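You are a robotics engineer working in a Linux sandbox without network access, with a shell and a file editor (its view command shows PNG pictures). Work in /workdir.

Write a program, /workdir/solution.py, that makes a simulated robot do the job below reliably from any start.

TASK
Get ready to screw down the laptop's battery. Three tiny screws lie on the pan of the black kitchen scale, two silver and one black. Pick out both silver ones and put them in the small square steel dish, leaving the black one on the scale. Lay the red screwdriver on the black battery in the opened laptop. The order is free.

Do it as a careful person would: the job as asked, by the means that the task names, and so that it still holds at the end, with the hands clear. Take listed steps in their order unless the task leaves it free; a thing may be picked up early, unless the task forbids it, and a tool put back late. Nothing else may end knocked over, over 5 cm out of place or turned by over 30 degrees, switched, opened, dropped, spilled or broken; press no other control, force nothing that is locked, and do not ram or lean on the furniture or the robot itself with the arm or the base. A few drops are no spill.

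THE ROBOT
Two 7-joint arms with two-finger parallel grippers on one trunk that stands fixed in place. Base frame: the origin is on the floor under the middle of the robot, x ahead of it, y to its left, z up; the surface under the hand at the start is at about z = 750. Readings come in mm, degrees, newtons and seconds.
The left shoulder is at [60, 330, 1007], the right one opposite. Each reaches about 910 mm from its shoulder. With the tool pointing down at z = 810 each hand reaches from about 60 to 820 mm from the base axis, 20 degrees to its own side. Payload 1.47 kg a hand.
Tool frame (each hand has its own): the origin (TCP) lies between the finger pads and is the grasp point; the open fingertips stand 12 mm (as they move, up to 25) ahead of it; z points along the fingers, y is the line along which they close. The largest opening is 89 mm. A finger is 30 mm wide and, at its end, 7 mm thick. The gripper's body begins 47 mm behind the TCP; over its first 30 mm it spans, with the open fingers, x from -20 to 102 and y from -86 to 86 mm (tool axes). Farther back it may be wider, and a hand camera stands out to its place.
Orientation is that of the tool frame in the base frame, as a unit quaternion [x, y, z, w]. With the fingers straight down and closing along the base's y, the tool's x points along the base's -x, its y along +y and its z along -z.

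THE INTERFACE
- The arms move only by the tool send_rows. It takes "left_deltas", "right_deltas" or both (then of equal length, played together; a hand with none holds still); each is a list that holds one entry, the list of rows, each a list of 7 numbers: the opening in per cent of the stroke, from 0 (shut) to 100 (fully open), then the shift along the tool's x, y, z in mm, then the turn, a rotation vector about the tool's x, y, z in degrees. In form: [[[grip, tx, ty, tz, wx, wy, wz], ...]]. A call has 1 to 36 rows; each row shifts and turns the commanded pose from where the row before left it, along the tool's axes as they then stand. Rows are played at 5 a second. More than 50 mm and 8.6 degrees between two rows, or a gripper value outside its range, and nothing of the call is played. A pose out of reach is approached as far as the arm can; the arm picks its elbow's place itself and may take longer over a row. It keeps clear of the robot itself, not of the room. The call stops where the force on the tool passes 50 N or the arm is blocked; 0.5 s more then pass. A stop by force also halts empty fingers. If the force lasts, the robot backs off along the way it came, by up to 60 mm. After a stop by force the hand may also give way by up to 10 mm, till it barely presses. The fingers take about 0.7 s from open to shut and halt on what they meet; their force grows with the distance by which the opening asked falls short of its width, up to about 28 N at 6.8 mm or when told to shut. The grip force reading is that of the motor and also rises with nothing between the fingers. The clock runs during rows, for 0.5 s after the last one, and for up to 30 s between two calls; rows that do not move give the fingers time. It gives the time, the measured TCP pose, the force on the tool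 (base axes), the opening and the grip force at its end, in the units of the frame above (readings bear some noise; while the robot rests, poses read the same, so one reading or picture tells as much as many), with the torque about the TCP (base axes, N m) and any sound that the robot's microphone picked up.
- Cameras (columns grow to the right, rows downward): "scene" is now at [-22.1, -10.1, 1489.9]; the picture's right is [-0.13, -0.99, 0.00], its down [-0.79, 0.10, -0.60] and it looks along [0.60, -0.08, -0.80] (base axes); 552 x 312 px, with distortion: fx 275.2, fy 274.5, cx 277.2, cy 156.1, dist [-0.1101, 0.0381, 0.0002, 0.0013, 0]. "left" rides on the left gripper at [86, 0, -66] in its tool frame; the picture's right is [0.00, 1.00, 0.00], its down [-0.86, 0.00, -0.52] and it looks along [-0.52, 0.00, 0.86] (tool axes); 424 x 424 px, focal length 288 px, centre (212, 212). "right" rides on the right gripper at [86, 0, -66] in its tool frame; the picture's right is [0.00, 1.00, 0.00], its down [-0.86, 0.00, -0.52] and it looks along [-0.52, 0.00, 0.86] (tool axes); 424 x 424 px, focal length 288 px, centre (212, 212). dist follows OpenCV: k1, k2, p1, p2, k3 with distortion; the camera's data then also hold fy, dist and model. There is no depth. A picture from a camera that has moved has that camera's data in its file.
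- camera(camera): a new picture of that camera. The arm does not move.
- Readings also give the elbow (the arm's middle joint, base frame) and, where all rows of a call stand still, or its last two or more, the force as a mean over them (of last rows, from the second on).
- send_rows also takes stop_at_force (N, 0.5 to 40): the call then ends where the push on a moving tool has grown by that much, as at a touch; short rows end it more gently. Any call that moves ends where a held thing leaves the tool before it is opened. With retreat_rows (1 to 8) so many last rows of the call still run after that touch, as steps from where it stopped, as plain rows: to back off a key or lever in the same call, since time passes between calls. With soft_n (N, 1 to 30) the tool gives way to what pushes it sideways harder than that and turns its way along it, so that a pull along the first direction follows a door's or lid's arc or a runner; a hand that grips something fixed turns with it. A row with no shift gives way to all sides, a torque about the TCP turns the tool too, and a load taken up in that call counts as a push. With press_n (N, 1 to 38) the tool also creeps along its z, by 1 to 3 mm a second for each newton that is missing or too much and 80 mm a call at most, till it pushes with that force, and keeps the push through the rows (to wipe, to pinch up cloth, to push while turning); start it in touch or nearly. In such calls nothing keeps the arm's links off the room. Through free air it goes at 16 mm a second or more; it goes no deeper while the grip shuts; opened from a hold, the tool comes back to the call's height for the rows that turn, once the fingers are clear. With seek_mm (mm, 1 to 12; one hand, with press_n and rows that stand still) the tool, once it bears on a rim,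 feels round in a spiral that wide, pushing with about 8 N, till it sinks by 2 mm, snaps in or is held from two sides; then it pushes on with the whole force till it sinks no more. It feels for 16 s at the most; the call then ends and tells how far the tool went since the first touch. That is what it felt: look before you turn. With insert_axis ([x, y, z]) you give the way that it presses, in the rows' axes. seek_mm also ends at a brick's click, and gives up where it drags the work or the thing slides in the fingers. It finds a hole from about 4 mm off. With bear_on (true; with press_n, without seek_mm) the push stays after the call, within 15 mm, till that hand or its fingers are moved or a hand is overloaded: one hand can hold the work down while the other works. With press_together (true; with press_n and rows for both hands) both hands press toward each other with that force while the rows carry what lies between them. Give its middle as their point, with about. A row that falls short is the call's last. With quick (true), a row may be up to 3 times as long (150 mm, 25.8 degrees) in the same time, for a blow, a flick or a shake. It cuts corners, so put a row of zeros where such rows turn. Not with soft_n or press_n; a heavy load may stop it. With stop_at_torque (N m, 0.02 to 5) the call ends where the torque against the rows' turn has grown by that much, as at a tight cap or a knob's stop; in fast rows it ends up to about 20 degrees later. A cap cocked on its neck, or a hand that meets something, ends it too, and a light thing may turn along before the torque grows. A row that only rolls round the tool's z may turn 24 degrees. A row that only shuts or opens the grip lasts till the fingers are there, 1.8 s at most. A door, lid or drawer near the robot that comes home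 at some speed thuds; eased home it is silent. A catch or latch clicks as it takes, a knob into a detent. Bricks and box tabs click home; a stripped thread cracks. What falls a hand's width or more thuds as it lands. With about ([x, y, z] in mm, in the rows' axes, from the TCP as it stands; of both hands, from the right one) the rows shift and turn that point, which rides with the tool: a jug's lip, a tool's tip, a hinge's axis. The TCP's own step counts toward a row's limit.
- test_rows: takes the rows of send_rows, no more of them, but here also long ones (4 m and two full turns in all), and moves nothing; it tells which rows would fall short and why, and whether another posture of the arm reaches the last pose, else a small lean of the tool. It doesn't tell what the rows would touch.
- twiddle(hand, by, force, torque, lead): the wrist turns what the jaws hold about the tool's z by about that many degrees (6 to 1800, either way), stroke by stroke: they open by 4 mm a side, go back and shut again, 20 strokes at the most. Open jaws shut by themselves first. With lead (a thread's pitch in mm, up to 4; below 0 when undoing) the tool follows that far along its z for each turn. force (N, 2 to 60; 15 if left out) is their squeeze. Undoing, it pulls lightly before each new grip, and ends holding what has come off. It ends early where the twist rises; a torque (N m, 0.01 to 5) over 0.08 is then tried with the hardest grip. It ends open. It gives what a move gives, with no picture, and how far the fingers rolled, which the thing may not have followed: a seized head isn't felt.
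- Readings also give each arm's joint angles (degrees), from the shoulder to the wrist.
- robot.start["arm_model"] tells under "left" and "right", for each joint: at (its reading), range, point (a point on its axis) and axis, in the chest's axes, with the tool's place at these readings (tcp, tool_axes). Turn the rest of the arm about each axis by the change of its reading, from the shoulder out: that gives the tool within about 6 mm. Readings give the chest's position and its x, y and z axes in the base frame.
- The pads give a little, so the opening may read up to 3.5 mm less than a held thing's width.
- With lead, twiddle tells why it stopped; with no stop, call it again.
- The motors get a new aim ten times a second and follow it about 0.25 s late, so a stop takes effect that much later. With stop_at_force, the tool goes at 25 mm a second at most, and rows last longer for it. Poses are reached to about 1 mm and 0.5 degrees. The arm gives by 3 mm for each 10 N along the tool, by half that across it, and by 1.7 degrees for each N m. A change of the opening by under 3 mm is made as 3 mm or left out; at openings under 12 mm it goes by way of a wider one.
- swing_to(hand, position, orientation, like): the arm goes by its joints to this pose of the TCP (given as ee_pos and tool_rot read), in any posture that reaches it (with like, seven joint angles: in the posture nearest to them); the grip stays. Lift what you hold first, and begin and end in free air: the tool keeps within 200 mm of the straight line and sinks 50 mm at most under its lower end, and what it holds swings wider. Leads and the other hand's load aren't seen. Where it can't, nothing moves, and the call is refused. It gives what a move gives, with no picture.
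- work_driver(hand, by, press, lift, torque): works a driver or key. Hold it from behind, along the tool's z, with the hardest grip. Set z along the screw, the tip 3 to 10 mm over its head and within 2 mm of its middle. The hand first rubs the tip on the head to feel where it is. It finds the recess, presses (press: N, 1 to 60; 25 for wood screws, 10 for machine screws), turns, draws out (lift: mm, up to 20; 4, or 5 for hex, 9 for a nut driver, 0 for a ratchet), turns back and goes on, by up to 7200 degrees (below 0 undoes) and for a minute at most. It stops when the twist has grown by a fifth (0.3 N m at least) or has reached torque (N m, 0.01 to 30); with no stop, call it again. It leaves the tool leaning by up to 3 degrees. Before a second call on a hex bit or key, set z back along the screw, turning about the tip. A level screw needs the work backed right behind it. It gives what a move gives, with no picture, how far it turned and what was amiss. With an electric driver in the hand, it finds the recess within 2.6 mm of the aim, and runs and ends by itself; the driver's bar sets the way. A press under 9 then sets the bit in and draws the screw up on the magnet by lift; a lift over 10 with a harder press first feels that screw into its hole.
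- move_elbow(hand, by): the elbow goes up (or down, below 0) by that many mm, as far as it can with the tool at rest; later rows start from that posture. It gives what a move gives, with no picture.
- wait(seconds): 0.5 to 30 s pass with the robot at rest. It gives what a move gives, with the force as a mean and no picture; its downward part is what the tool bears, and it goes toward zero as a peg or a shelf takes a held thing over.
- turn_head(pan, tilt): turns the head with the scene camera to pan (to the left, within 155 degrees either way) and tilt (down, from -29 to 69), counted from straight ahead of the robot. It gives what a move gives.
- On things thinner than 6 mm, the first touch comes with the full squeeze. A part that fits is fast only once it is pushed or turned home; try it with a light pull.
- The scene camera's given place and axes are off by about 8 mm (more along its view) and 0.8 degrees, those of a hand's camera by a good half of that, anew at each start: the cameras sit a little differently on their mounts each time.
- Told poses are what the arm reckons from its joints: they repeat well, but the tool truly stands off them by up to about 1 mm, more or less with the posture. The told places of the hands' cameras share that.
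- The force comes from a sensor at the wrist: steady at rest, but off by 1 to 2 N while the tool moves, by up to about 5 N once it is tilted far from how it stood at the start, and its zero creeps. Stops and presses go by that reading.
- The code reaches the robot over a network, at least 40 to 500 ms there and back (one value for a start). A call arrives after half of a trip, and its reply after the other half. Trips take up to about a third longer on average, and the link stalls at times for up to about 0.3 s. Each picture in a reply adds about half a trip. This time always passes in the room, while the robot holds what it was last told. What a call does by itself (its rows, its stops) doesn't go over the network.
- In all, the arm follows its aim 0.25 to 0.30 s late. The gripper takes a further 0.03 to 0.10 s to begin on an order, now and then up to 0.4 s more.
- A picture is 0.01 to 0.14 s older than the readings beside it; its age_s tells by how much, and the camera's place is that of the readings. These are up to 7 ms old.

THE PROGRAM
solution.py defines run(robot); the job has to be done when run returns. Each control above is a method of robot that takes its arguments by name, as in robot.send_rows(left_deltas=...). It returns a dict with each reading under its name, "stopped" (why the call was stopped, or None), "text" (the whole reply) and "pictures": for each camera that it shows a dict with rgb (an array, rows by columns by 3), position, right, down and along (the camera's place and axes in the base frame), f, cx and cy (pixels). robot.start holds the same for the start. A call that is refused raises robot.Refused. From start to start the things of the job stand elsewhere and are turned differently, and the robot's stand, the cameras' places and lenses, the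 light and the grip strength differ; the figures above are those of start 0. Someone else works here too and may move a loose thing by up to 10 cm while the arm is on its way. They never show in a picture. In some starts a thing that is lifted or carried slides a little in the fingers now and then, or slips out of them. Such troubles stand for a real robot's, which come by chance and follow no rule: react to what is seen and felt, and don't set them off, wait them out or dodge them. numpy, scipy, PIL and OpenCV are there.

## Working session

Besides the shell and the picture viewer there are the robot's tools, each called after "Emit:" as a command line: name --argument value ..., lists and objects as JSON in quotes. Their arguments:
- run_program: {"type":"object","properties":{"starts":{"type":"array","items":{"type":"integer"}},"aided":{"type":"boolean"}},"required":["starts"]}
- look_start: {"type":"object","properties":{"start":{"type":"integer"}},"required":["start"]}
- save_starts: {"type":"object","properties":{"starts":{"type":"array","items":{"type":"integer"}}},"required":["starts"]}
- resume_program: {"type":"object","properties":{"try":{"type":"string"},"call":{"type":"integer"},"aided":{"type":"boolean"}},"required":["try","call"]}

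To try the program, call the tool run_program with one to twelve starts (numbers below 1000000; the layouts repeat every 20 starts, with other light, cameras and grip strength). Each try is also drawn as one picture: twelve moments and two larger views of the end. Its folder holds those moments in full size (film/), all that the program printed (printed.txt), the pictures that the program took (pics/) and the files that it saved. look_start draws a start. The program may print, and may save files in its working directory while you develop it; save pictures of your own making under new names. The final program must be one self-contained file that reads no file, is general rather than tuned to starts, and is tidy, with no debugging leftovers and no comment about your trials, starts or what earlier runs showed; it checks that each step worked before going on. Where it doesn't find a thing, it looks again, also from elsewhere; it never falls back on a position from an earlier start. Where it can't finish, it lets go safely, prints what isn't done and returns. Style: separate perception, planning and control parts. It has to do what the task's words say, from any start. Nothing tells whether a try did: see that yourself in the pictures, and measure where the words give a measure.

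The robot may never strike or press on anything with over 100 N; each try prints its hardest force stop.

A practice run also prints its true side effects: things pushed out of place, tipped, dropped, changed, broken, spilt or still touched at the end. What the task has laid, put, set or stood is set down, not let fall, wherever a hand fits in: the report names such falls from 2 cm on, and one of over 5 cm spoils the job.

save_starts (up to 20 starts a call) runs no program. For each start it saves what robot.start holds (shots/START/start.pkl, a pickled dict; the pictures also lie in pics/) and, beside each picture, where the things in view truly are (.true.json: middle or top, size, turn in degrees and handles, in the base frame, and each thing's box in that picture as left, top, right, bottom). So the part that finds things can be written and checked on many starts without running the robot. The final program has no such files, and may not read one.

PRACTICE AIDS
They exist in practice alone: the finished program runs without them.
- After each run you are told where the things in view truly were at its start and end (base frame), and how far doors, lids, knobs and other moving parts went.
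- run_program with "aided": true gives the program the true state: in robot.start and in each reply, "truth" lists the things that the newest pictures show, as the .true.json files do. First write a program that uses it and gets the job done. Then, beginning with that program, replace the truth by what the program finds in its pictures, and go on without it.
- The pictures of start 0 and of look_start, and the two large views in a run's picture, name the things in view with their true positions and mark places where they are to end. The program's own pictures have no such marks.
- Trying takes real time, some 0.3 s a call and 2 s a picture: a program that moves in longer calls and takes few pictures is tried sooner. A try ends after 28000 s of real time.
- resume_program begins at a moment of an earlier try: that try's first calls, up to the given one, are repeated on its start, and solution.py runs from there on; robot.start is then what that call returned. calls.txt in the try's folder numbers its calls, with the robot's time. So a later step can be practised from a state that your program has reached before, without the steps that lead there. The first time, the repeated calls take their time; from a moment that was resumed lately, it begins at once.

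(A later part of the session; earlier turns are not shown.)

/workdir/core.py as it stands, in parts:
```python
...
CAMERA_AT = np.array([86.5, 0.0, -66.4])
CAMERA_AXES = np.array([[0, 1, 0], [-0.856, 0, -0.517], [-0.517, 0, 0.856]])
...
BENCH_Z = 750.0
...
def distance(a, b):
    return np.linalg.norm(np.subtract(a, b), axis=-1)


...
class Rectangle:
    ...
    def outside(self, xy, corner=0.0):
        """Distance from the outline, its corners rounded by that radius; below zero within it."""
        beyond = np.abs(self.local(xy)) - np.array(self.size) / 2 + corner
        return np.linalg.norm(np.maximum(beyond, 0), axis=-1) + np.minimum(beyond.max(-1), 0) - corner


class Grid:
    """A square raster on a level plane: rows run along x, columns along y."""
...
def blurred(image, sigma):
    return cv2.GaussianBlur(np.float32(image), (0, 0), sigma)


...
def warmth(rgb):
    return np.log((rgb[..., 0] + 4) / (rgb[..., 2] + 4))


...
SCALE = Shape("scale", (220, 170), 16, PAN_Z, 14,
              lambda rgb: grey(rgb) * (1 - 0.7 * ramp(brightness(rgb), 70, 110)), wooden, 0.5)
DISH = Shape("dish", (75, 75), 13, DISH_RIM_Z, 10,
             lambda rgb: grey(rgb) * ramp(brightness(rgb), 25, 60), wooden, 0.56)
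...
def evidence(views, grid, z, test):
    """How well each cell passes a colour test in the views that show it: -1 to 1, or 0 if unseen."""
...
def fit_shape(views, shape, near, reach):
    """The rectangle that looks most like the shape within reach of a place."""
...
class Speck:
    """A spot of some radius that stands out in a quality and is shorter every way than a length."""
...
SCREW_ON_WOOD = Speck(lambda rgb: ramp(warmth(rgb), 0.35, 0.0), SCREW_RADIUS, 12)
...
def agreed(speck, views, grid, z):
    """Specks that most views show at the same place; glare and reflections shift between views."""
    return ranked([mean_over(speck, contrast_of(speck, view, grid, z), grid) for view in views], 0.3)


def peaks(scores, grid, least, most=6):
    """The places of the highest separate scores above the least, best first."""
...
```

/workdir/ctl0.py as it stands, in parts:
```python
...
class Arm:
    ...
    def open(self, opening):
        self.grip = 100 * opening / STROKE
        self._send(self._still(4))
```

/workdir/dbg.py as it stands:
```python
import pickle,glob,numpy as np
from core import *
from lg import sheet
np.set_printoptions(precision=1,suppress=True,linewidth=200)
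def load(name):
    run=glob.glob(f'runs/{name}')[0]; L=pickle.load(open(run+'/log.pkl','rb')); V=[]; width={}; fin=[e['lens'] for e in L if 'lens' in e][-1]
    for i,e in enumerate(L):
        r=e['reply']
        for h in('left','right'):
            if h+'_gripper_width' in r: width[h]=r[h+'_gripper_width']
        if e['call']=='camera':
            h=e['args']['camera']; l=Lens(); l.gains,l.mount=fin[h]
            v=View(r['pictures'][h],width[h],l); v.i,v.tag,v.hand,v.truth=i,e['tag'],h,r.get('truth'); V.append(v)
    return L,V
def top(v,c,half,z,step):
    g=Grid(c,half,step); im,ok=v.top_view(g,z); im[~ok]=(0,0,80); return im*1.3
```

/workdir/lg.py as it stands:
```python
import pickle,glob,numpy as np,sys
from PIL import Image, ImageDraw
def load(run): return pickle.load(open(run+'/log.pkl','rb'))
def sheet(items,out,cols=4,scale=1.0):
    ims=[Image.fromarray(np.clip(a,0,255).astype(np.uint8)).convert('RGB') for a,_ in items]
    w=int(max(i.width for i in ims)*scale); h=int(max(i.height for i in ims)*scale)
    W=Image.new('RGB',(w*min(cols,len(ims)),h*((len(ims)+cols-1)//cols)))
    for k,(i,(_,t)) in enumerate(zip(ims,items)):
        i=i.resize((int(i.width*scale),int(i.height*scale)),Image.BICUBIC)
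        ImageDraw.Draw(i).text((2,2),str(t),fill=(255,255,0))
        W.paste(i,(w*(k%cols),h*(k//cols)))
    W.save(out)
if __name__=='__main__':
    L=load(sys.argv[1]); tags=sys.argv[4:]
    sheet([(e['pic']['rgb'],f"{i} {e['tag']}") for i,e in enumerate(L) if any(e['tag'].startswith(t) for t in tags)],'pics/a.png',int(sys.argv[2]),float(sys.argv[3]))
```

Emit:
run_program --starts '[74,73,82,86,88,80]' --aided true

```text
start 74: the program ran to its end; ended at 892 s after 787 calls; force stops 0; side effects: none; picture: runs/019_start74/film.png
truly, at the start (base frame, mm): steel screw dish middle [371.0, -157.0, 765.0], turned 171.0 degrees; red precision screwdriver middle [675.0, 174.0, 762.0], turned -94.0 degrees; fitted laptop battery middle [755.0, 69.0, 764.0], turned -94.0 degrees; kitchen scale tare button middle [394.0, -55.0, 769.0], slid to -0.0 (shut 0.0, open 2.0); kitchen scale middle [480.0, 0.0, 759.0], turned -90.0 degrees; red screwdriver's swivel cap middle [670.0, 99.0, 762.0], turned to -0.0 degrees (shut 0.0, open 360.0)
truly, at the end (base frame, mm): steel screw dish middle [371.0, -157.0, 765.0], turned 171.0 degrees; red precision screwdriver middle [747.0, 84.0, 777.0], turned -94.0 degrees; fitted laptop battery middle [755.0, 69.0, 764.0], turned -94.0 degrees; screw box lid middle [715.0, 495.0, 855.0], turned to 125.6 degrees (shut 0.0, open 185.0); laptop bottom cover middle [709.0, -407.0, 752.0], turned -95.0 degrees; kitchen scale middle [480.0, 0.0, 759.0], turned -90.0 degrees
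truly, parts that move: kitchen scale tare button slides from 0 (shut) to 2 (open) mm: -0 at the start, -0 to -0 on the way, -0 at the end; red screwdriver's swivel cap turns from 0 (shut) to 360 (open) degrees: -0 at the start, -0 to 1.5 on the way, 1.5 at the end; laptop screen turns from 0 (shut) to 130 (open) degrees: -0 at the start, -0 to -0 on the way, -0 at the end; right laptop fan turns from 0 (shut) to 360 (open) degrees: 0 at the start, 0 to 0 on the way, -0 at the end; left laptop fan turns from 0 (shut) to 360 (open) degrees: 0 at the start, 0 to 0 on the way, -0 at the end; top tower drawer slides from 0 (shut) to 105 (open) mm: 0 at the start, 0 to 0 on the way, 0 at the end; fourth tower drawer slides from 0 (shut) to 105 (open) mm: 0 at the start, 0 to 0 on the way, 0 at the end; middle tower drawer slides from 0 (shut) to 105 (open) mm: 0 at the start, 0 to 0 on the way, 0 at the end
INJECTED _lay 0.5 [706. 111. 812.]
Trouble in trying to lay the red screwdriver on the battery: injected
INJECTED _put_in_dish 0.45 [387. -67. 816.]
Trouble in trying to put both silver screws in the dish: injected
Trouble in trying to put both silver screws in the dish: there is no room for the fingers beside the screw
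Trouble in trying to put both silver screws in the dish: there is no room for the fingers beside the screw
Trouble in trying to put both silver screws in the dish: there is no room for the fingers beside the screw
Trouble in trying to put both silver screws in the dish: cannot find a silver screw
Trouble in trying to put both silver screws in the dish: cannot find a silver screw
Trouble in trying to put both silver screws in the dish: cannot find a silver screw
Trouble in trying to put both silver screws in the dish: cannot find a silver screw
Done: lay the red screwdriver on the battery
Not done: put both silver screws in the dish (cannot find a silver screw)

start 73: the program ran to its end; ended at 438 s after 279 calls; force stops 0; side effects: none; picture: runs/019_start73/film.png
truly, at the start (base frame, mm): steel screw dish middle [439.0, -353.0, 765.0], turned 79.0 degrees; red precision screwdriver middle [675.0, 174.0, 762.0], turned -94.0 degrees; fitted laptop battery middle [755.0, 69.0, 764.0], turned -94.0 degrees; kitchen scale middle [480.0, 0.0, 759.0], turned -90.0 degrees; kitchen scale tare button middle [394.0, -55.0, 769.0], slid to -0.0 (shut 0.0, open 2.0); red screwdriver's swivel cap middle [670.0, 99.0, 762.0], turned to -0.0 degrees (shut 0.0, open 360.0)
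truly, at the end (base frame, mm): steel screw dish middle [439.0, -353.0, 765.0], turned 79.0 degrees; red precision screwdriver middle [748.0, 84.0, 777.0], turned -94.0 degrees; fitted laptop battery middle [755.0, 69.0, 764.0], turned -94.0 degrees; kitchen scale tare button middle [394.0, -55.0, 769.0], slid to -0.0 (shut 0.0, open 2.0); screw box lid middle [715.0, 495.0, 855.0], turned to 125.6 degrees (shut 0.0, open 185.0); laptop bottom cover middle [709.0, -407.0, 752.0], turned -95.0 degrees; kitchen scale middle [480.0, 0.0, 759.0], turned -90.0 degrees
truly, parts that move: kitchen scale tare button slides from 0 (shut) to 2 (open) mm: -0 at the start, -0 to -0 on the way, -0 at the end; red screwdriver's swivel cap turns from 0 (shut) to 360 (open) degrees: -0 at the start, -0.4 to -0 on the way, -0.4 at the end; laptop screen turns from 0 (shut) to 130 (open) degrees: -0 at the start, -0 to -0 on the way, -0 at the end; right laptop fan turns from 0 (shut) to 360 (open) degrees: 0 at the start, 0 to 0 on the way, -0 at the end; left laptop fan turns from 0 (shut) to 360 (open) degrees: 0 at the start, 0 to 0 on the way, -0 at the end; orange screwdriver's swivel cap turns from 0 (shut) to 360 (open) degrees: 0 at the start, 0 to 0 on the way, -0 at the end; fourth tower drawer slides from 0 (shut) to 105 (open) mm: 0 at the start, 0 to 0 on the way, 0 at the end; screw box lid turns from 0 (shut) to 185 (open) degrees: 125.6 at the start, 125.6 to 125.6 on the way, 125.6 at the end
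INJECTED _lay 0.4 [701. 121. 812.]
Trouble in trying to lay the red screwdriver on the battery: injected
INJECTED _put_in_dish 0.6 [ 456. -210.  816.]
Trouble in trying to put both silver screws in the dish: injected
Done: lay the red screwdriver on the battery
Done: put both silver screws in the dish

start 82: the program ran to its end; ended at 966 s after 644 calls; force stops 0; side effects: none; picture: runs/019_start82/film.png
truly, at the start (base frame, mm): steel screw dish middle [552.0, -148.0, 765.0], turned 164.0 degrees; red precision screwdriver middle [725.0, 174.0, 762.0], turned -94.0 degrees; fitted laptop battery middle [805.0, 69.0, 764.0], turned -94.0 degrees; kitchen scale tare button middle [444.0, -55.0, 769.0], slid to -0.0 (shut 0.0, open 2.0); kitchen scale middle [530.0, 0.0, 759.0], turned -90.0 degrees; red screwdriver's swivel cap middle [720.0, 99.0, 762.0], turned to -0.0 degrees (shut 0.0, open 360.0); screw box lid middle [765.0, 495.0, 855.0], turned to 125.6 degrees (shut 0.0, open 185.0); compartment screw box middle [801.0, 351.0, 767.0], turned -76.0 degrees; large hinge plate middle [776.0, 403.0, 754.0], turned -73.0 degrees
truly, at the end (base frame, mm): steel screw dish middle [552.0, -148.0, 765.0], turned 164.0 degrees; red precision screwdriver middle [796.0, 50.0, 777.0], turned 85.0 degrees; fitted laptop battery middle [805.0, 69.0, 764.0], turned -94.0 degrees; screw box lid middle [765.0, 495.0, 855.0], turned to 125.6 degrees (shut 0.0, open 185.0); odd black screw middle [508.0, 0.0, 771.0], turned -90.0 degrees
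truly, parts that move: kitchen scale tare button slides from 0 (shut) to 2 (open) mm: -0 at the start, -0 to -0 on the way, -0 at the end; red screwdriver's swivel cap turns from 0 (shut) to 360 (open) degrees: -0 at the start, -1 to 6.7 on the way, -1 at the end; screw box lid turns from 0 (shut) to 185 (open) degrees: 125.6 at the start, 125.6 to 125.6 on the way, 125.6 at the end; laptop screen turns from 0 (shut) to 130 (open) degrees: -0 at the start, -0 to -0 on the way, -0 at the end; right laptop fan turns from 0 (shut) to 360 (open) degrees: 0 at the start, 0 to 0 on the way, 0 at the end; left laptop fan turns from 0 (shut) to 360 (open) degrees: 0 at the start, 0 to 0 on the way, 0 at the end; top tower drawer slides from 0 (shut) to 105 (open) mm: 0 at the start, 0 to 0 on the way, 0 at the end; fourth tower drawer slides from 0 (shut) to 105 (open) mm: 0 at the start, 0 to 0 on the way, 0 at the end
INJECTED _lay 0.3 [742. 133. 812.]
Trouble in trying to lay the red screwdriver on the battery: injected
INJECTED _put_in_dish 0.6 [502. -83. 816.]
Trouble in trying to put both silver screws in the dish: injected
Trouble in trying to put both silver screws in the dish: cannot find a silver screw
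Trouble in trying to put both silver screws in the dish: cannot find a silver screw
Trouble in trying to put both silver screws in the dish: cannot find a silver screw
Trouble in trying to put both silver screws in the dish: cannot find a silver screw
Done: lay the red screwdriver on the battery
Not done: put both silver screws in the dish (cannot find a silver screw)

start 86: the program ran to its end; ended at 318 s after 251 calls; force stops 0; side effects: none; picture: runs/019_start86/film.png
truly, at the start (base frame, mm): steel screw dish middle [536.0, -147.0, 765.0], turned 70.0 degrees; red precision screwdriver middle [675.0, 224.0, 762.0], turned -94.0 degrees; fitted laptop battery middle [755.0, 119.0, 764.0], turned -94.0 degrees; kitchen scale tare button middle [394.0, -5.0, 769.0], slid to -0.0 (shut 0.0, open 2.0); kitchen scale middle [480.0, 50.0, 759.0], turned -90.0 degrees; laptop bottom cover middle [709.0, -357.0, 752.0], turned -95.0 degrees; red screwdriver's swivel cap middle [670.0, 149.0, 762.0], turned to -0.0 degrees (shut 0.0, open 360.0)
truly, at the end (base frame, mm): steel screw dish middle [536.0, -147.0, 765.0], turned 70.0 degrees; red precision screwdriver middle [750.0, 136.0, 777.0], turned -94.0 degrees; fitted laptop battery middle [755.0, 119.0, 764.0], turned -94.0 degrees; kitchen scale middle [480.0, 50.0, 759.0], turned -90.0 degrees; screw box lid middle [715.0, 545.0, 855.0], turned to 125.6 degrees (shut 0.0, open 185.0); laptop bottom cover middle [709.0, -357.0, 752.0], turned -95.0 degrees
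truly, parts that move: kitchen scale tare button slides from 0 (shut) to 2 (open) mm: -0 at the start, -0 to -0 on the way, -0 at the end; red screwdriver's swivel cap turns from 0 (shut) to 360 (open) degrees: -0 at the start, -0 to -0 on the way, 0 at the end; laptop screen turns from 0 (shut) to 130 (open) degrees: -0 at the start, -0 to -0 on the way, -0 at the end; right laptop fan turns from 0 (shut) to 360 (open) degrees: 0 at the start, 0 to 0 on the way, -0 at the end; orange screwdriver's swivel cap turns from 0 (shut) to 360 (open) degrees: 0 at the start, 0 to 0 on the way, 0 at the end; left laptop fan turns from 0 (shut) to 360 (open) degrees: 0 at the start, 0 to 0 on the way, -0 at the end; top tower drawer slides from 0 (shut) to 105 (open) mm: 0 at the start, 0 to 0 on the way, 0 at the end; fourth tower drawer slides from 0 (shut) to 105 (open) mm: 0 at the start, 0 to 0 on the way, 0 at the end
INJECTED _lay 0.05 [679. 203. 812.]
Trouble in trying to lay the red screwdriver on the battery: injected
INJECTED _put_in_dish 0.3 [456.  13. 816.]
Trouble in trying to put both silver screws in the dish: injected
Done: lay the red screwdriver on the battery
Done: put both silver screws in the dish

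start 88: the program ran to its end; ended at 1148 s after 738 calls; force stops 0; side effects: none; picture: runs/019_start88/film.png
truly, at the start (base frame, mm): steel screw dish middle [484.0, -400.0, 765.0], turned 6.0 degrees; red precision screwdriver middle [625.0, 174.0, 762.0], turned -94.0 degrees; fitted laptop battery middle [705.0, 69.0, 764.0], turned -94.0 degrees; laptop bottom cover middle [660.0, -407.0, 752.0], turned -95.0 degrees; bit holder cover middle [809.0, -327.0, 794.0], turned -90.0 degrees; kitchen scale middle [430.0, 0.0, 759.0], turned -90.0 degrees; red screwdriver's swivel cap middle [620.0, 99.0, 762.0], turned to -0.0 degrees (shut 0.0, open 360.0); screwdriver bit holder middle [830.0, -263.0, 777.0], turned -90.0 degrees; kitchen scale tare button middle [344.0, -55.0, 769.0], slid to -0.0 (shut 0.0, open 2.0); cleaning toothbrush middle [779.0, -161.0, 758.0], turned 20.0 degrees; orange screwdriver middle [728.0, -120.0, 758.0], turned -7.0 degrees; loose rubber foot middle [766.0, -144.0, 753.0], turned 10.0 degrees; mains adapter middle [838.0, -480.0, 765.0], turned -93.0 degrees; orange screwdriver's swivel cap middle [791.0, -128.0, 761.0], turned to 0.0 degrees (shut 0.0, open 360.0); spray nozzle middle [929.0, -218.0, 882.0], slid to -0.0 (shut 0.0, open 2.0); contact cleaner can middle [927.0, -217.0, 812.0], turned 10.0 degrees
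truly, at the end (base frame, mm): steel screw dish middle [430.0, -428.0, 765.0], turned 6.0 degrees; red precision screwdriver middle [701.0, 85.0, 777.0], turned -94.0 degrees; fitted laptop battery middle [705.0, 69.0, 764.0], turned -94.0 degrees; screw box lid middle [665.0, 495.0, 855.0], turned to 125.6 degrees (shut 0.0, open 185.0); laptop bottom cover middle [660.0, -407.0, 752.0], turned -95.0 degrees; compartment screw box middle [700.0, 351.0, 767.0], turned -76.0 degrees; kitchen scale middle [430.0, 0.0, 759.0], turned -90.0 degrees
truly, parts that move: red screwdriver's swivel cap turns from 0 (shut) to 360 (open) degrees: -0 at the start, -0.2 to -0 on the way, -0.2 at the end; kitchen scale tare button slides from 0 (shut) to 2 (open) mm: -0 at the start, -0 to -0 on the way, -0 at the end; orange screwdriver's swivel cap turns from 0 (shut) to 360 (open) degrees: 0 at the start, 0 to 0 on the way, -0 at the end; spray nozzle slides from 0 (shut) to 2 (open) mm: -0 at the start, -0 to -0 on the way, -0 at the end; laptop screen turns from 0 (shut) to 130 (open) degrees: -0 at the start, -0 to -0 on the way, -0 at the end; right laptop fan turns from 0 (shut) to 360 (open) degrees: 0 at the start, 0 to 0 on the way, -0 at the end; left laptop fan turns from 0 (shut) to 360 (open) degrees: 0 at the start, 0 to 0 on the way, -0 at the end; top tower drawer slides from 0 (shut) to 105 (open) mm: 0 at the start, 0 to 0 on the way, 0 at the end
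INJECTED _lay 0.4 [655. 121. 814.]
Trouble in trying to lay the red screwdriver on the battery: injected
INJECTED _put_in_dish 0.15 [ 382. -124.  816.]
Trouble in trying to put both silver screws in the dish: injected
Trouble in trying to put both silver screws in the dish: cannot find a silver screw
Trouble in trying to put both silver screws in the dish: cannot find a silver screw
Trouble in trying to put both silver screws in the dish: cannot find a silver screw
Trouble in trying to put both silver screws in the dish: the screw is not under the fingers
Trouble in trying to put both silver screws in the dish: cannot find a silver screw
Done: lay the red screwdriver on the battery
Not done: put both silver screws in the dish (cannot find a silver screw)

start 80: the program ran to its end; ended at 396 s after 320 calls; force stops 0; side effects: none; picture: runs/019_start80/film.png
truly, at the start (base frame, mm): steel screw dish middle [434.0, -318.0, 765.0], turned 171.0 degrees; red precision screwdriver middle [625.0, 124.0, 762.0], turned -94.0 degrees; fitted laptop battery middle [705.0, 19.0, 764.0], turned -94.0 degrees; kitchen scale middle [430.0, -50.0, 759.0], turned -90.0 degrees; red screwdriver's swivel cap middle [620.0, 49.0, 762.0], turned to -0.0 degrees (shut 0.0, open 360.0); kitchen scale tare button middle [344.0, -105.0, 769.0], slid to -0.0 (shut 0.0, open 2.0); laptop screen middle [758.0, 29.0, 754.0], turned to -0.0 degrees (shut 0.0, open 130.0); compartment screw box middle [701.0, 301.0, 767.0], turned -76.0 degrees; opened laptop middle [758.0, 29.0, 762.0], turned -94.0 degrees; woven work mat middle [756.0, -27.0, 751.0], turned -90.0 degrees; foil-wrapped SSD middle [764.0, -62.0, 764.0], turned -95.0 degrees; large hinge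 plate middle [676.0, 353.0, 754.0], turned -73.0 degrees; port board middle [672.0, 370.0, 755.0], turned 25.0 degrees; screw box lid middle [665.0, 445.0, 855.0], turned to 125.6 degrees (shut 0.0, open 185.0); port board middle [694.0, 360.0, 754.0], turned 7.0 degrees; left laptop fan middle [829.0, 106.0, 766.0], turned to 0.0 degrees (shut 0.0, open 360.0)
truly, at the end (base frame, mm): steel screw dish middle [468.0, -408.0, 765.0], turned 172.0 degrees; red precision screwdriver middle [697.0, 33.0, 777.0], turned -94.0 degrees; fitted laptop battery middle [705.0, 19.0, 764.0], turned -94.0 degrees; screw box lid middle [665.0, 445.0, 855.0], turned to 125.6 degrees (shut 0.0, open 185.0); kitchen scale middle [430.0, -50.0, 759.0], turned -90.0 degrees; laptop bottom cover middle [659.0, -457.0, 752.0], turned -95.0 degrees; compartment screw box middle [701.0, 301.0, 767.0], turned -76.0 degrees
truly, parts that move: red screwdriver's swivel cap turns from 0 (shut) to 360 (open) degrees: -0 at the start, -0 to 0.1 on the way, 0.1 at the end; kitchen scale tare button slides from 0 (shut) to 2 (open) mm: -0 at the start, -0 to -0 on the way, -0 at the end; laptop screen turns from 0 (shut) to 130 (open) degrees: -0 at the start, -0 to -0 on the way, -0 at the end; screw box lid turns from 0 (shut) to 185 (open) degrees: 125.6 at the start, 125.6 to 125.6 on the way, 125.6 at the end; left laptop fan turns from 0 (shut) to 360 (open) degrees: 0 at the start, 0 to 0 on the way, -0 at the end; middle tower drawer slides from 0 (shut) to 105 (open) mm: 0 at the start, 0 to 0 on the way, 0 at the end; right laptop fan turns from 0 (shut) to 360 (open) degrees: 0 at the start, 0 to 0 on the way, -0 at the end; fourth tower drawer slides from 0 (shut) to 105 (open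) mm: 0 at the start, 0 to 0 on the way, 0 at the end
INJECTED _lay 0.05 [628. 104. 812.]
Trouble in trying to lay the red screwdriver on the battery: injected
INJECTED _put_in_dish 0.15 [ 469. -131.  816.]
Trouble in trying to put both silver screws in the dish: injected
Done: lay the red screwdriver on the battery
Done: put both silver screws in the dish
```

```bash
cd /workdir && cat > t31.py <<'EOF'
from dbg import *
items=[]
for n,c in(('019_start74',(387,-67)),('019_start82',(502,-83)),('019_start88',(382,-124))):
    L,V=load(n)
    vs=[v for v in V if v.hand=='right' and '_screws_on_bench' in v.tag or '_screws_on_ben' in v.tag][:4]
    if not vs:
        vs=[v for v in V if v.hand=='right' and abs(v.told_at[2]-946)<4][-4:]
    for v in vs:
        items.append((top(v,np.array(c,float),75,BENCH_Z+5,0.4),f'{n} {v.i}'))
sheet(items,'pics/a.png',4,1.0)
EOF
python t31.py
```

```text
(no output)
```

View /workdir/pics/a.png

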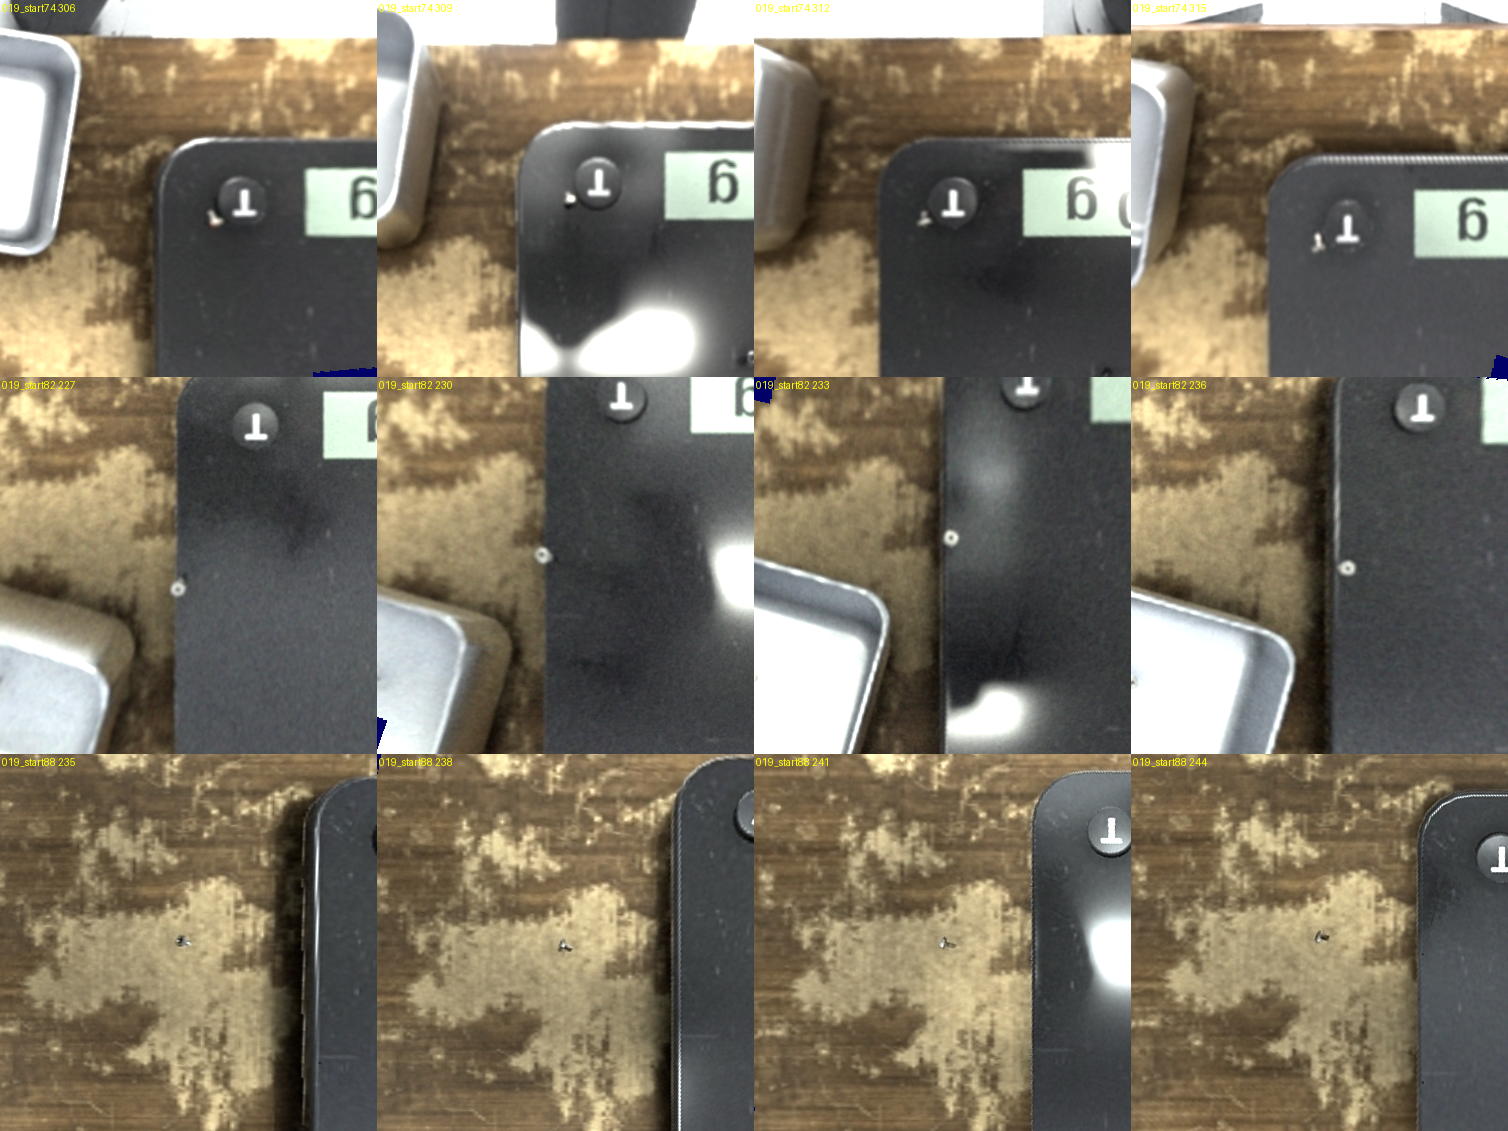

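```bash
cd /workdir && cat > t32.py <<'EOF'
from dbg import *
import glob,pickle
# collect bench view groups
G=[]
for run in sorted(glob.glob('runs/01[0389]_*')):
    n=run[5:]
    L,V=load(n)
    vs=[v for v in V if v.hand=='right' and '_screws_on_ben' in v.tag]
    if not vs: continue
    right=[v for v in V if v.hand=='right']
    groups=[];cur=[]
    for v in vs:
        c=v.told_at+(np.zeros(3)-CAMERA_AT)@CAMERA_AXES.T@v.told_axes
        if cur and (distance(c[:2],cur[0][1])>20 or len(cur)==4): groups.append(cur);cur=[]
        cur.append((v,c[:2]))
    groups.append(cur)
    for g in groups[:5]:
        i=g[0][0].i
        pv=[v for v in right if abs(v.told_at[2]-946)<4 and v.i<i][-4:]
        dv=[v for v in right if abs(v.told_at[2]-901)<4 and v.i<i][-3:]
        sc=fit_shape(pv,SCALE,np.mean([v.told_at[:2] for v in pv],0),60)
        di=fit_shape(dv,DISH,np.mean([v.told_at[:2] for v in dv],0),60)
        for v,_ in g: v.rgb=v.rgb.astype(np.float16)
        G.append((n,i,[v for v,_ in g],g[0][1],sc,di))
pickle.dump(G,open('bench.pkl','wb')); print(len(G))
EOF
python t32.py; cat > t33.py <<'EOF'
from dbg import *
import pickle
G=pickle.load(open('bench.pkl','rb'))
S={'cur':SCREW_ON_WOOD,'r1.5':Speck(SCREW_ON_WOOD.quality,1.5,10),'warm':Speck(lambda rgb:-warmth(rgb),2.0,10)}
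for n,i,vs,c,sc,di in G:
    for v in vs: v.rgb=v.rgb.astype(np.float32)
    grid=Grid(c,110,0.5); z=BENCH_Z+2.5
    bare = blurred(evidence(vs, grid, z, wooden), 6 / grid.step) > 0.3
    m=bare * (sc.outside(grid.xy) > 3) * (di.outside(grid.xy) > 3)
    out=[]
    for k,s in S.items():
        a=agreed(s,vs,grid,z)*m
        ps=peaks(a,grid,0.0,2)
        out.append(k+' '+' '.join(f"{np.int64(p)}{a[tuple(np.int64(np.round((p-grid.xy[0,0])/0.5)))]:.2f}" for p in ps))
    print(n,i,len(vs),' | '.join(out),flush=True)
EOF
time python t33.py
```

```text
50
013_start72 201 4 cur [ 435 -118]0.67 [ 343 -154]0.04 | r1.5 [ 435 -118]0.84 [ 393 -214]0.07 | warm [ 435 -118]0.28 [ 361 -213]0.09
013_start73 174 4 cur [ 439 -215]0.01 [ 367 -265]0.01 | r1.5 [ 439 -215]0.02 [ 366 -265]0.01 | warm [ 508 -379]0.08 [ 440 -243]0.07
013_start73 188 4 cur [ 389 -152]0.02 [ 339 -131]0.01 | r1.5 [ 340 -131]0.03 [ 406 -299]0.02 | warm [ 340 -129]0.09 [ 441 -241]0.06
013_start73 200 4 cur [ 444 -242]0.01 [ 557 -303]0.01 | r1.5 [ 443 -241]0.03 [ 558 -303]0.02 | warm [ 443 -242]0.09 [ 441 -217]0.08
013_start73 212 4 cur [ 323 -207]0.03 [ 362 -265]0.01 | r1.5 [ 323 -207]0.05 [ 363 -264]0.02 | warm [ 410 -264]0.08 [ 363 -266]0.06
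013_start73 226 4 cur [ 382 -531]0.01 [ 360 -452]0.01 | r1.5 [ 381 -531]0.03 [ 476 -449]0.02 | warm [ 360 -453]0.08 [ 449 -420]0.08
013_start74 204 4 cur [383 -90]0.58 [390 -88]0.00 | r1.5 [383 -90]0.73 | warm [382 -90]0.29 [ 481 -152]0.06
013_start74 280 4 cur [382 -90]0.64 [ 418 -151]0.00 | r1.5 [382 -90]0.79 [ 418 -151]0.00 | warm [382 -90]0.33 [ 481 -152]0.06
013_start75 220 4 cur [ 470 -172]0.62 [ 462 -222]0.00 | r1.5 [ 470 -172]0.81 [ 442 -191]0.00 | warm [ 469 -173]0.35 [ 409 -265]0.07
013_start76 200 4 cur [ 391 -191]0.45 [ 432 -240]0.03 | r1.5 [ 390 -190]0.68 [ 439 -248]0.04 | warm [ 390 -190]0.33 [ 292 -131]0.08
013_start77 212 4 cur [ 495 -255]0.64 [ 604 -326]0.00 | r1.5 [ 495 -255]0.78 [ 604 -325]0.00 | warm [ 495 -255]0.37 [ 585 -184]0.10
018_start2 147 4 cur [616 150]0.03 [432 151]0.02 | r1.5 [617 151]0.04 [432 151]0.03 | warm [635 203]0.06 [618 171]0.06
018_start2 159 4 cur [430 151]0.02 [386 138]0.01 | r1.5 [431 152]0.02 [412 140]0.02 | warm [408 -33]0.05 [404 -12]0.05
018_start2 171 4 cur [ 402 -132]0.01 [ 388 -178]0.01 | r1.5 [ 388 -179]0.02 [ 428 -108]0.01 | warm [ 389 -127]0.06 [ 421 -169]0.06
018_start2 183 4 cur [ 629 -249]0.02 [ 442 -154]0.02 | r1.5 [ 626 -227]0.03 [ 615 -223]0.03 | warm [ 492 -239]0.09 [ 448 -213]0.08
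018_start2 195 4 cur [ 668 -100]0.02 [643 -78]0.01 | r1.5 [668 -99]0.03 [ 636 -178]0.02 | warm [661  34]0.06 [ 653 -130]0.06
018_start3 149 4 cur [332 201]0.04 [376 209]0.03 | r1.5 [333 201]0.05 [330 179]0.04 | warm [520 276]0.08 [517 219]0.06
018_start3 161 4 cur [329 200]0.02 [375 207]0.02 | r1.5 [329 200]0.03 [376 206]0.03 | warm [294  54]0.05 [397 197]0.05
018_start3 173 4 cur [403 -63]0.03 [409 -56]0.02 | r1.5 [409 -57]0.03 [409 -73]0.03 | warm [289 -77]0.07 [ 319 -119]0.06
018_start3 185 4 cur [ 340 -101]0.04 [347 -94]0.02 | r1.5 [330 -62]0.04 [ 340 -100]0.04 | warm [ 391 -190]0.08 [ 528 -146]0.07
018_start3 197 4 cur [569  60]0.03 [439 -75]0.02 | r1.5 [570  60]0.03 [441 -74]0.02 | warm [552 -80]0.07 [561  82]0.06
018_start5 178 4 cur [518 100]0.00 [530 121]0.00 | r1.5 [518 100]0.00 [333 102]0.00 | warm [519 118]0.05 [522  49]0.05
018_start5 190 4 cur [342  90]0.00 [336  79]0.00 | r1.5 [342  91]0.00 [335  78]0.00 | warm [400  98]0.05 [296 -45]0.04
018_start5 204 4 cur [ 292 -229]0.00 [ 330 -147]0.00 | r1.5 [ 291 -230]0.00 [ 338 -199]0.00 | warm [ 291 -178]0.05 [ 300 -182]0.05
018_start5 218 4 cur [ 468 -156]0.00 [ 441 -171]0.00 | r1.5 [ 527 -278]0.00 [ 468 -157]0.00 | warm [ 393 -289]0.06 [ 349 -262]0.06
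018_start5 230 4 cur [ 569 -152]0.01 [ 552 -139]0.00 | r1.5 [ 568 -150]0.01 [ 552 -152]0.00 | warm [ 475 -223]0.05 [ 553 -181]0.04
018_start9 147 4 cur [437 184]0.01 [616 200]0.01 | r1.5 [616 200]0.02 [436 183]0.02 | warm [618 219]0.06 [623 234]0.05
018_start9 159 4 cur [388 188]0.01 [381 146]0.00 | r1.5 [380 146]0.01 [380 165]0.01 | warm [498 197]0.06 [394  54]0.05
018_start9 171 4 cur [503 -64]0.01 [ 471 -116]0.01 | r1.5 [ 472 -116]0.01 [503 -64]0.01 | warm [389 -79]0.06 [ 421 -120]0.05
018_start9 183 4 cur [ 440 -102]0.01 [ 628 -199]0.01 | r1.5 [ 625 -178]0.02 [ 441 -105]0.01 | warm [ 493 -190]0.08 [ 447 -164]0.07
018_start9 195 4 cur [669 -53]0.00 [642  34]0.00 | r1.5 [670 -54]0.01 [642 -31]0.01 | warm [687  72]0.06 [653 -80]0.05
019_start73 220 4 cur [ 456 -208]0.50 [ 352 -135]0.00 | r1.5 [ 456 -208]0.70 [ 353 -135]0.01 | warm [ 456 -208]0.36 [ 557 -300]0.10
019_start74 306 4 cur  | r1.5  | warm [ 481 -154]0.05 [348  39]0.04
019_start74 318 4 cur  | r1.5  | warm [353 -14]0.04 [344   3]0.04
019_start74 330 4 cur  | r1.5  | warm [342   3]0.05 [351 -15]0.04
019_start74 344 4 cur  | r1.5  | warm [ 439 -214]0.06 [ 440 -241]0.06
019_start74 356 4 cur [386 -88]0.00 [399 -89]0.00 | r1.5 [400 -88]0.00 [387 -88]0.00 | warm [ 599 -130]0.07 [ 606 -153]0.05
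019_start80 228 4 cur [ 457 -160]0.29 [566 -39]0.03 | r1.5 [ 457 -160]0.46 [ 537 -230]0.04 | warm [ 457 -160]0.14 [ 536 -231]0.09
019_start80 244 4 cur [577 -93]0.05 [552  40]0.04 | r1.5 [552  40]0.05 [577 -93]0.05 | warm [558  67]0.05 [545  74]0.05
019_start80 258 4 cur [ 457 -160]0.34 [ 428 -187]0.03 | r1.5 [ 457 -160]0.52 [ 429 -186]0.04 | warm [ 457 -160]0.18 [ 468 -234]0.07
019_start82 227 4 cur [ 510 -116]0.01 [521 -96]0.01 | r1.5 [521 -96]0.01 [ 504 -115]0.01 | warm [ 400 -133]0.04 [ 421 -170]0.04
019_start82 239 4 cur [432 131]0.00 [438 137]0.00 | r1.5 [432 128]0.00 [431 135]0.00 | warm [400  41]0.04 [525 127]0.04
019_start82 251 4 cur [ 436 -150]0.00 [ 407 -146]0.00 | r1.5 [ 440 -149]0.00 [376  21]0.00 | warm [ 388 -127]0.05 [ 436 -163]0.04
019_start82 265 4 cur [ 491 -242]0.00 [ 529 -185]0.00 | r1.5 [ 491 -242]0.00 [ 531 -193]0.00 | warm [ 406 -241]0.07 [ 491 -241]0.06
019_start82 277 4 cur [657 -63]0.00 [ 645 -106]0.00 | r1.5 [ 645 -107]0.00 [657 -64]0.00 | warm [ 638 -181]0.06 [ 652 -132]0.04
019_start88 235 4 cur [ 382 -124]0.27 [ 306 -148]0.05 | r1.5 [ 381 -124]0.43 [ 430 -234]0.07 | warm [ 381 -124]0.11 [ 491 -186]0.08
019_start88 247 4 cur [ 382 -125]0.19 [ 438 -111]0.04 | r1.5 [ 381 -125]0.30 [ 438 -111]0.07 | warm [ 382 -125]0.08 [300  76]0.06
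019_start88 259 4 cur [ 382 -124]0.30 [ 375 -158]0.05 | r1.5 [ 382 -123]0.42 [ 376 -157]0.05 | warm [ 382 -123]0.12 [ 357 -213]0.07
019_start88 273 4 cur [ 306 -149]0.08 [ 429 -141]0.08 | r1.5 [ 290 -181]0.11 [ 429 -140]0.10 | warm [ 486 -337]0.10 [ 486 -325]0.10
019_start88 285 4 cur [602 -61]0.08 [602 -79]0.08 | r1.5 [ 382 -125]0.11 [602 -72]0.09 | warm [ 537 -181]0.08 [ 551 -132]0.07
real	0m23.773s
user	0m21.705s
sys	0m1.210s
```

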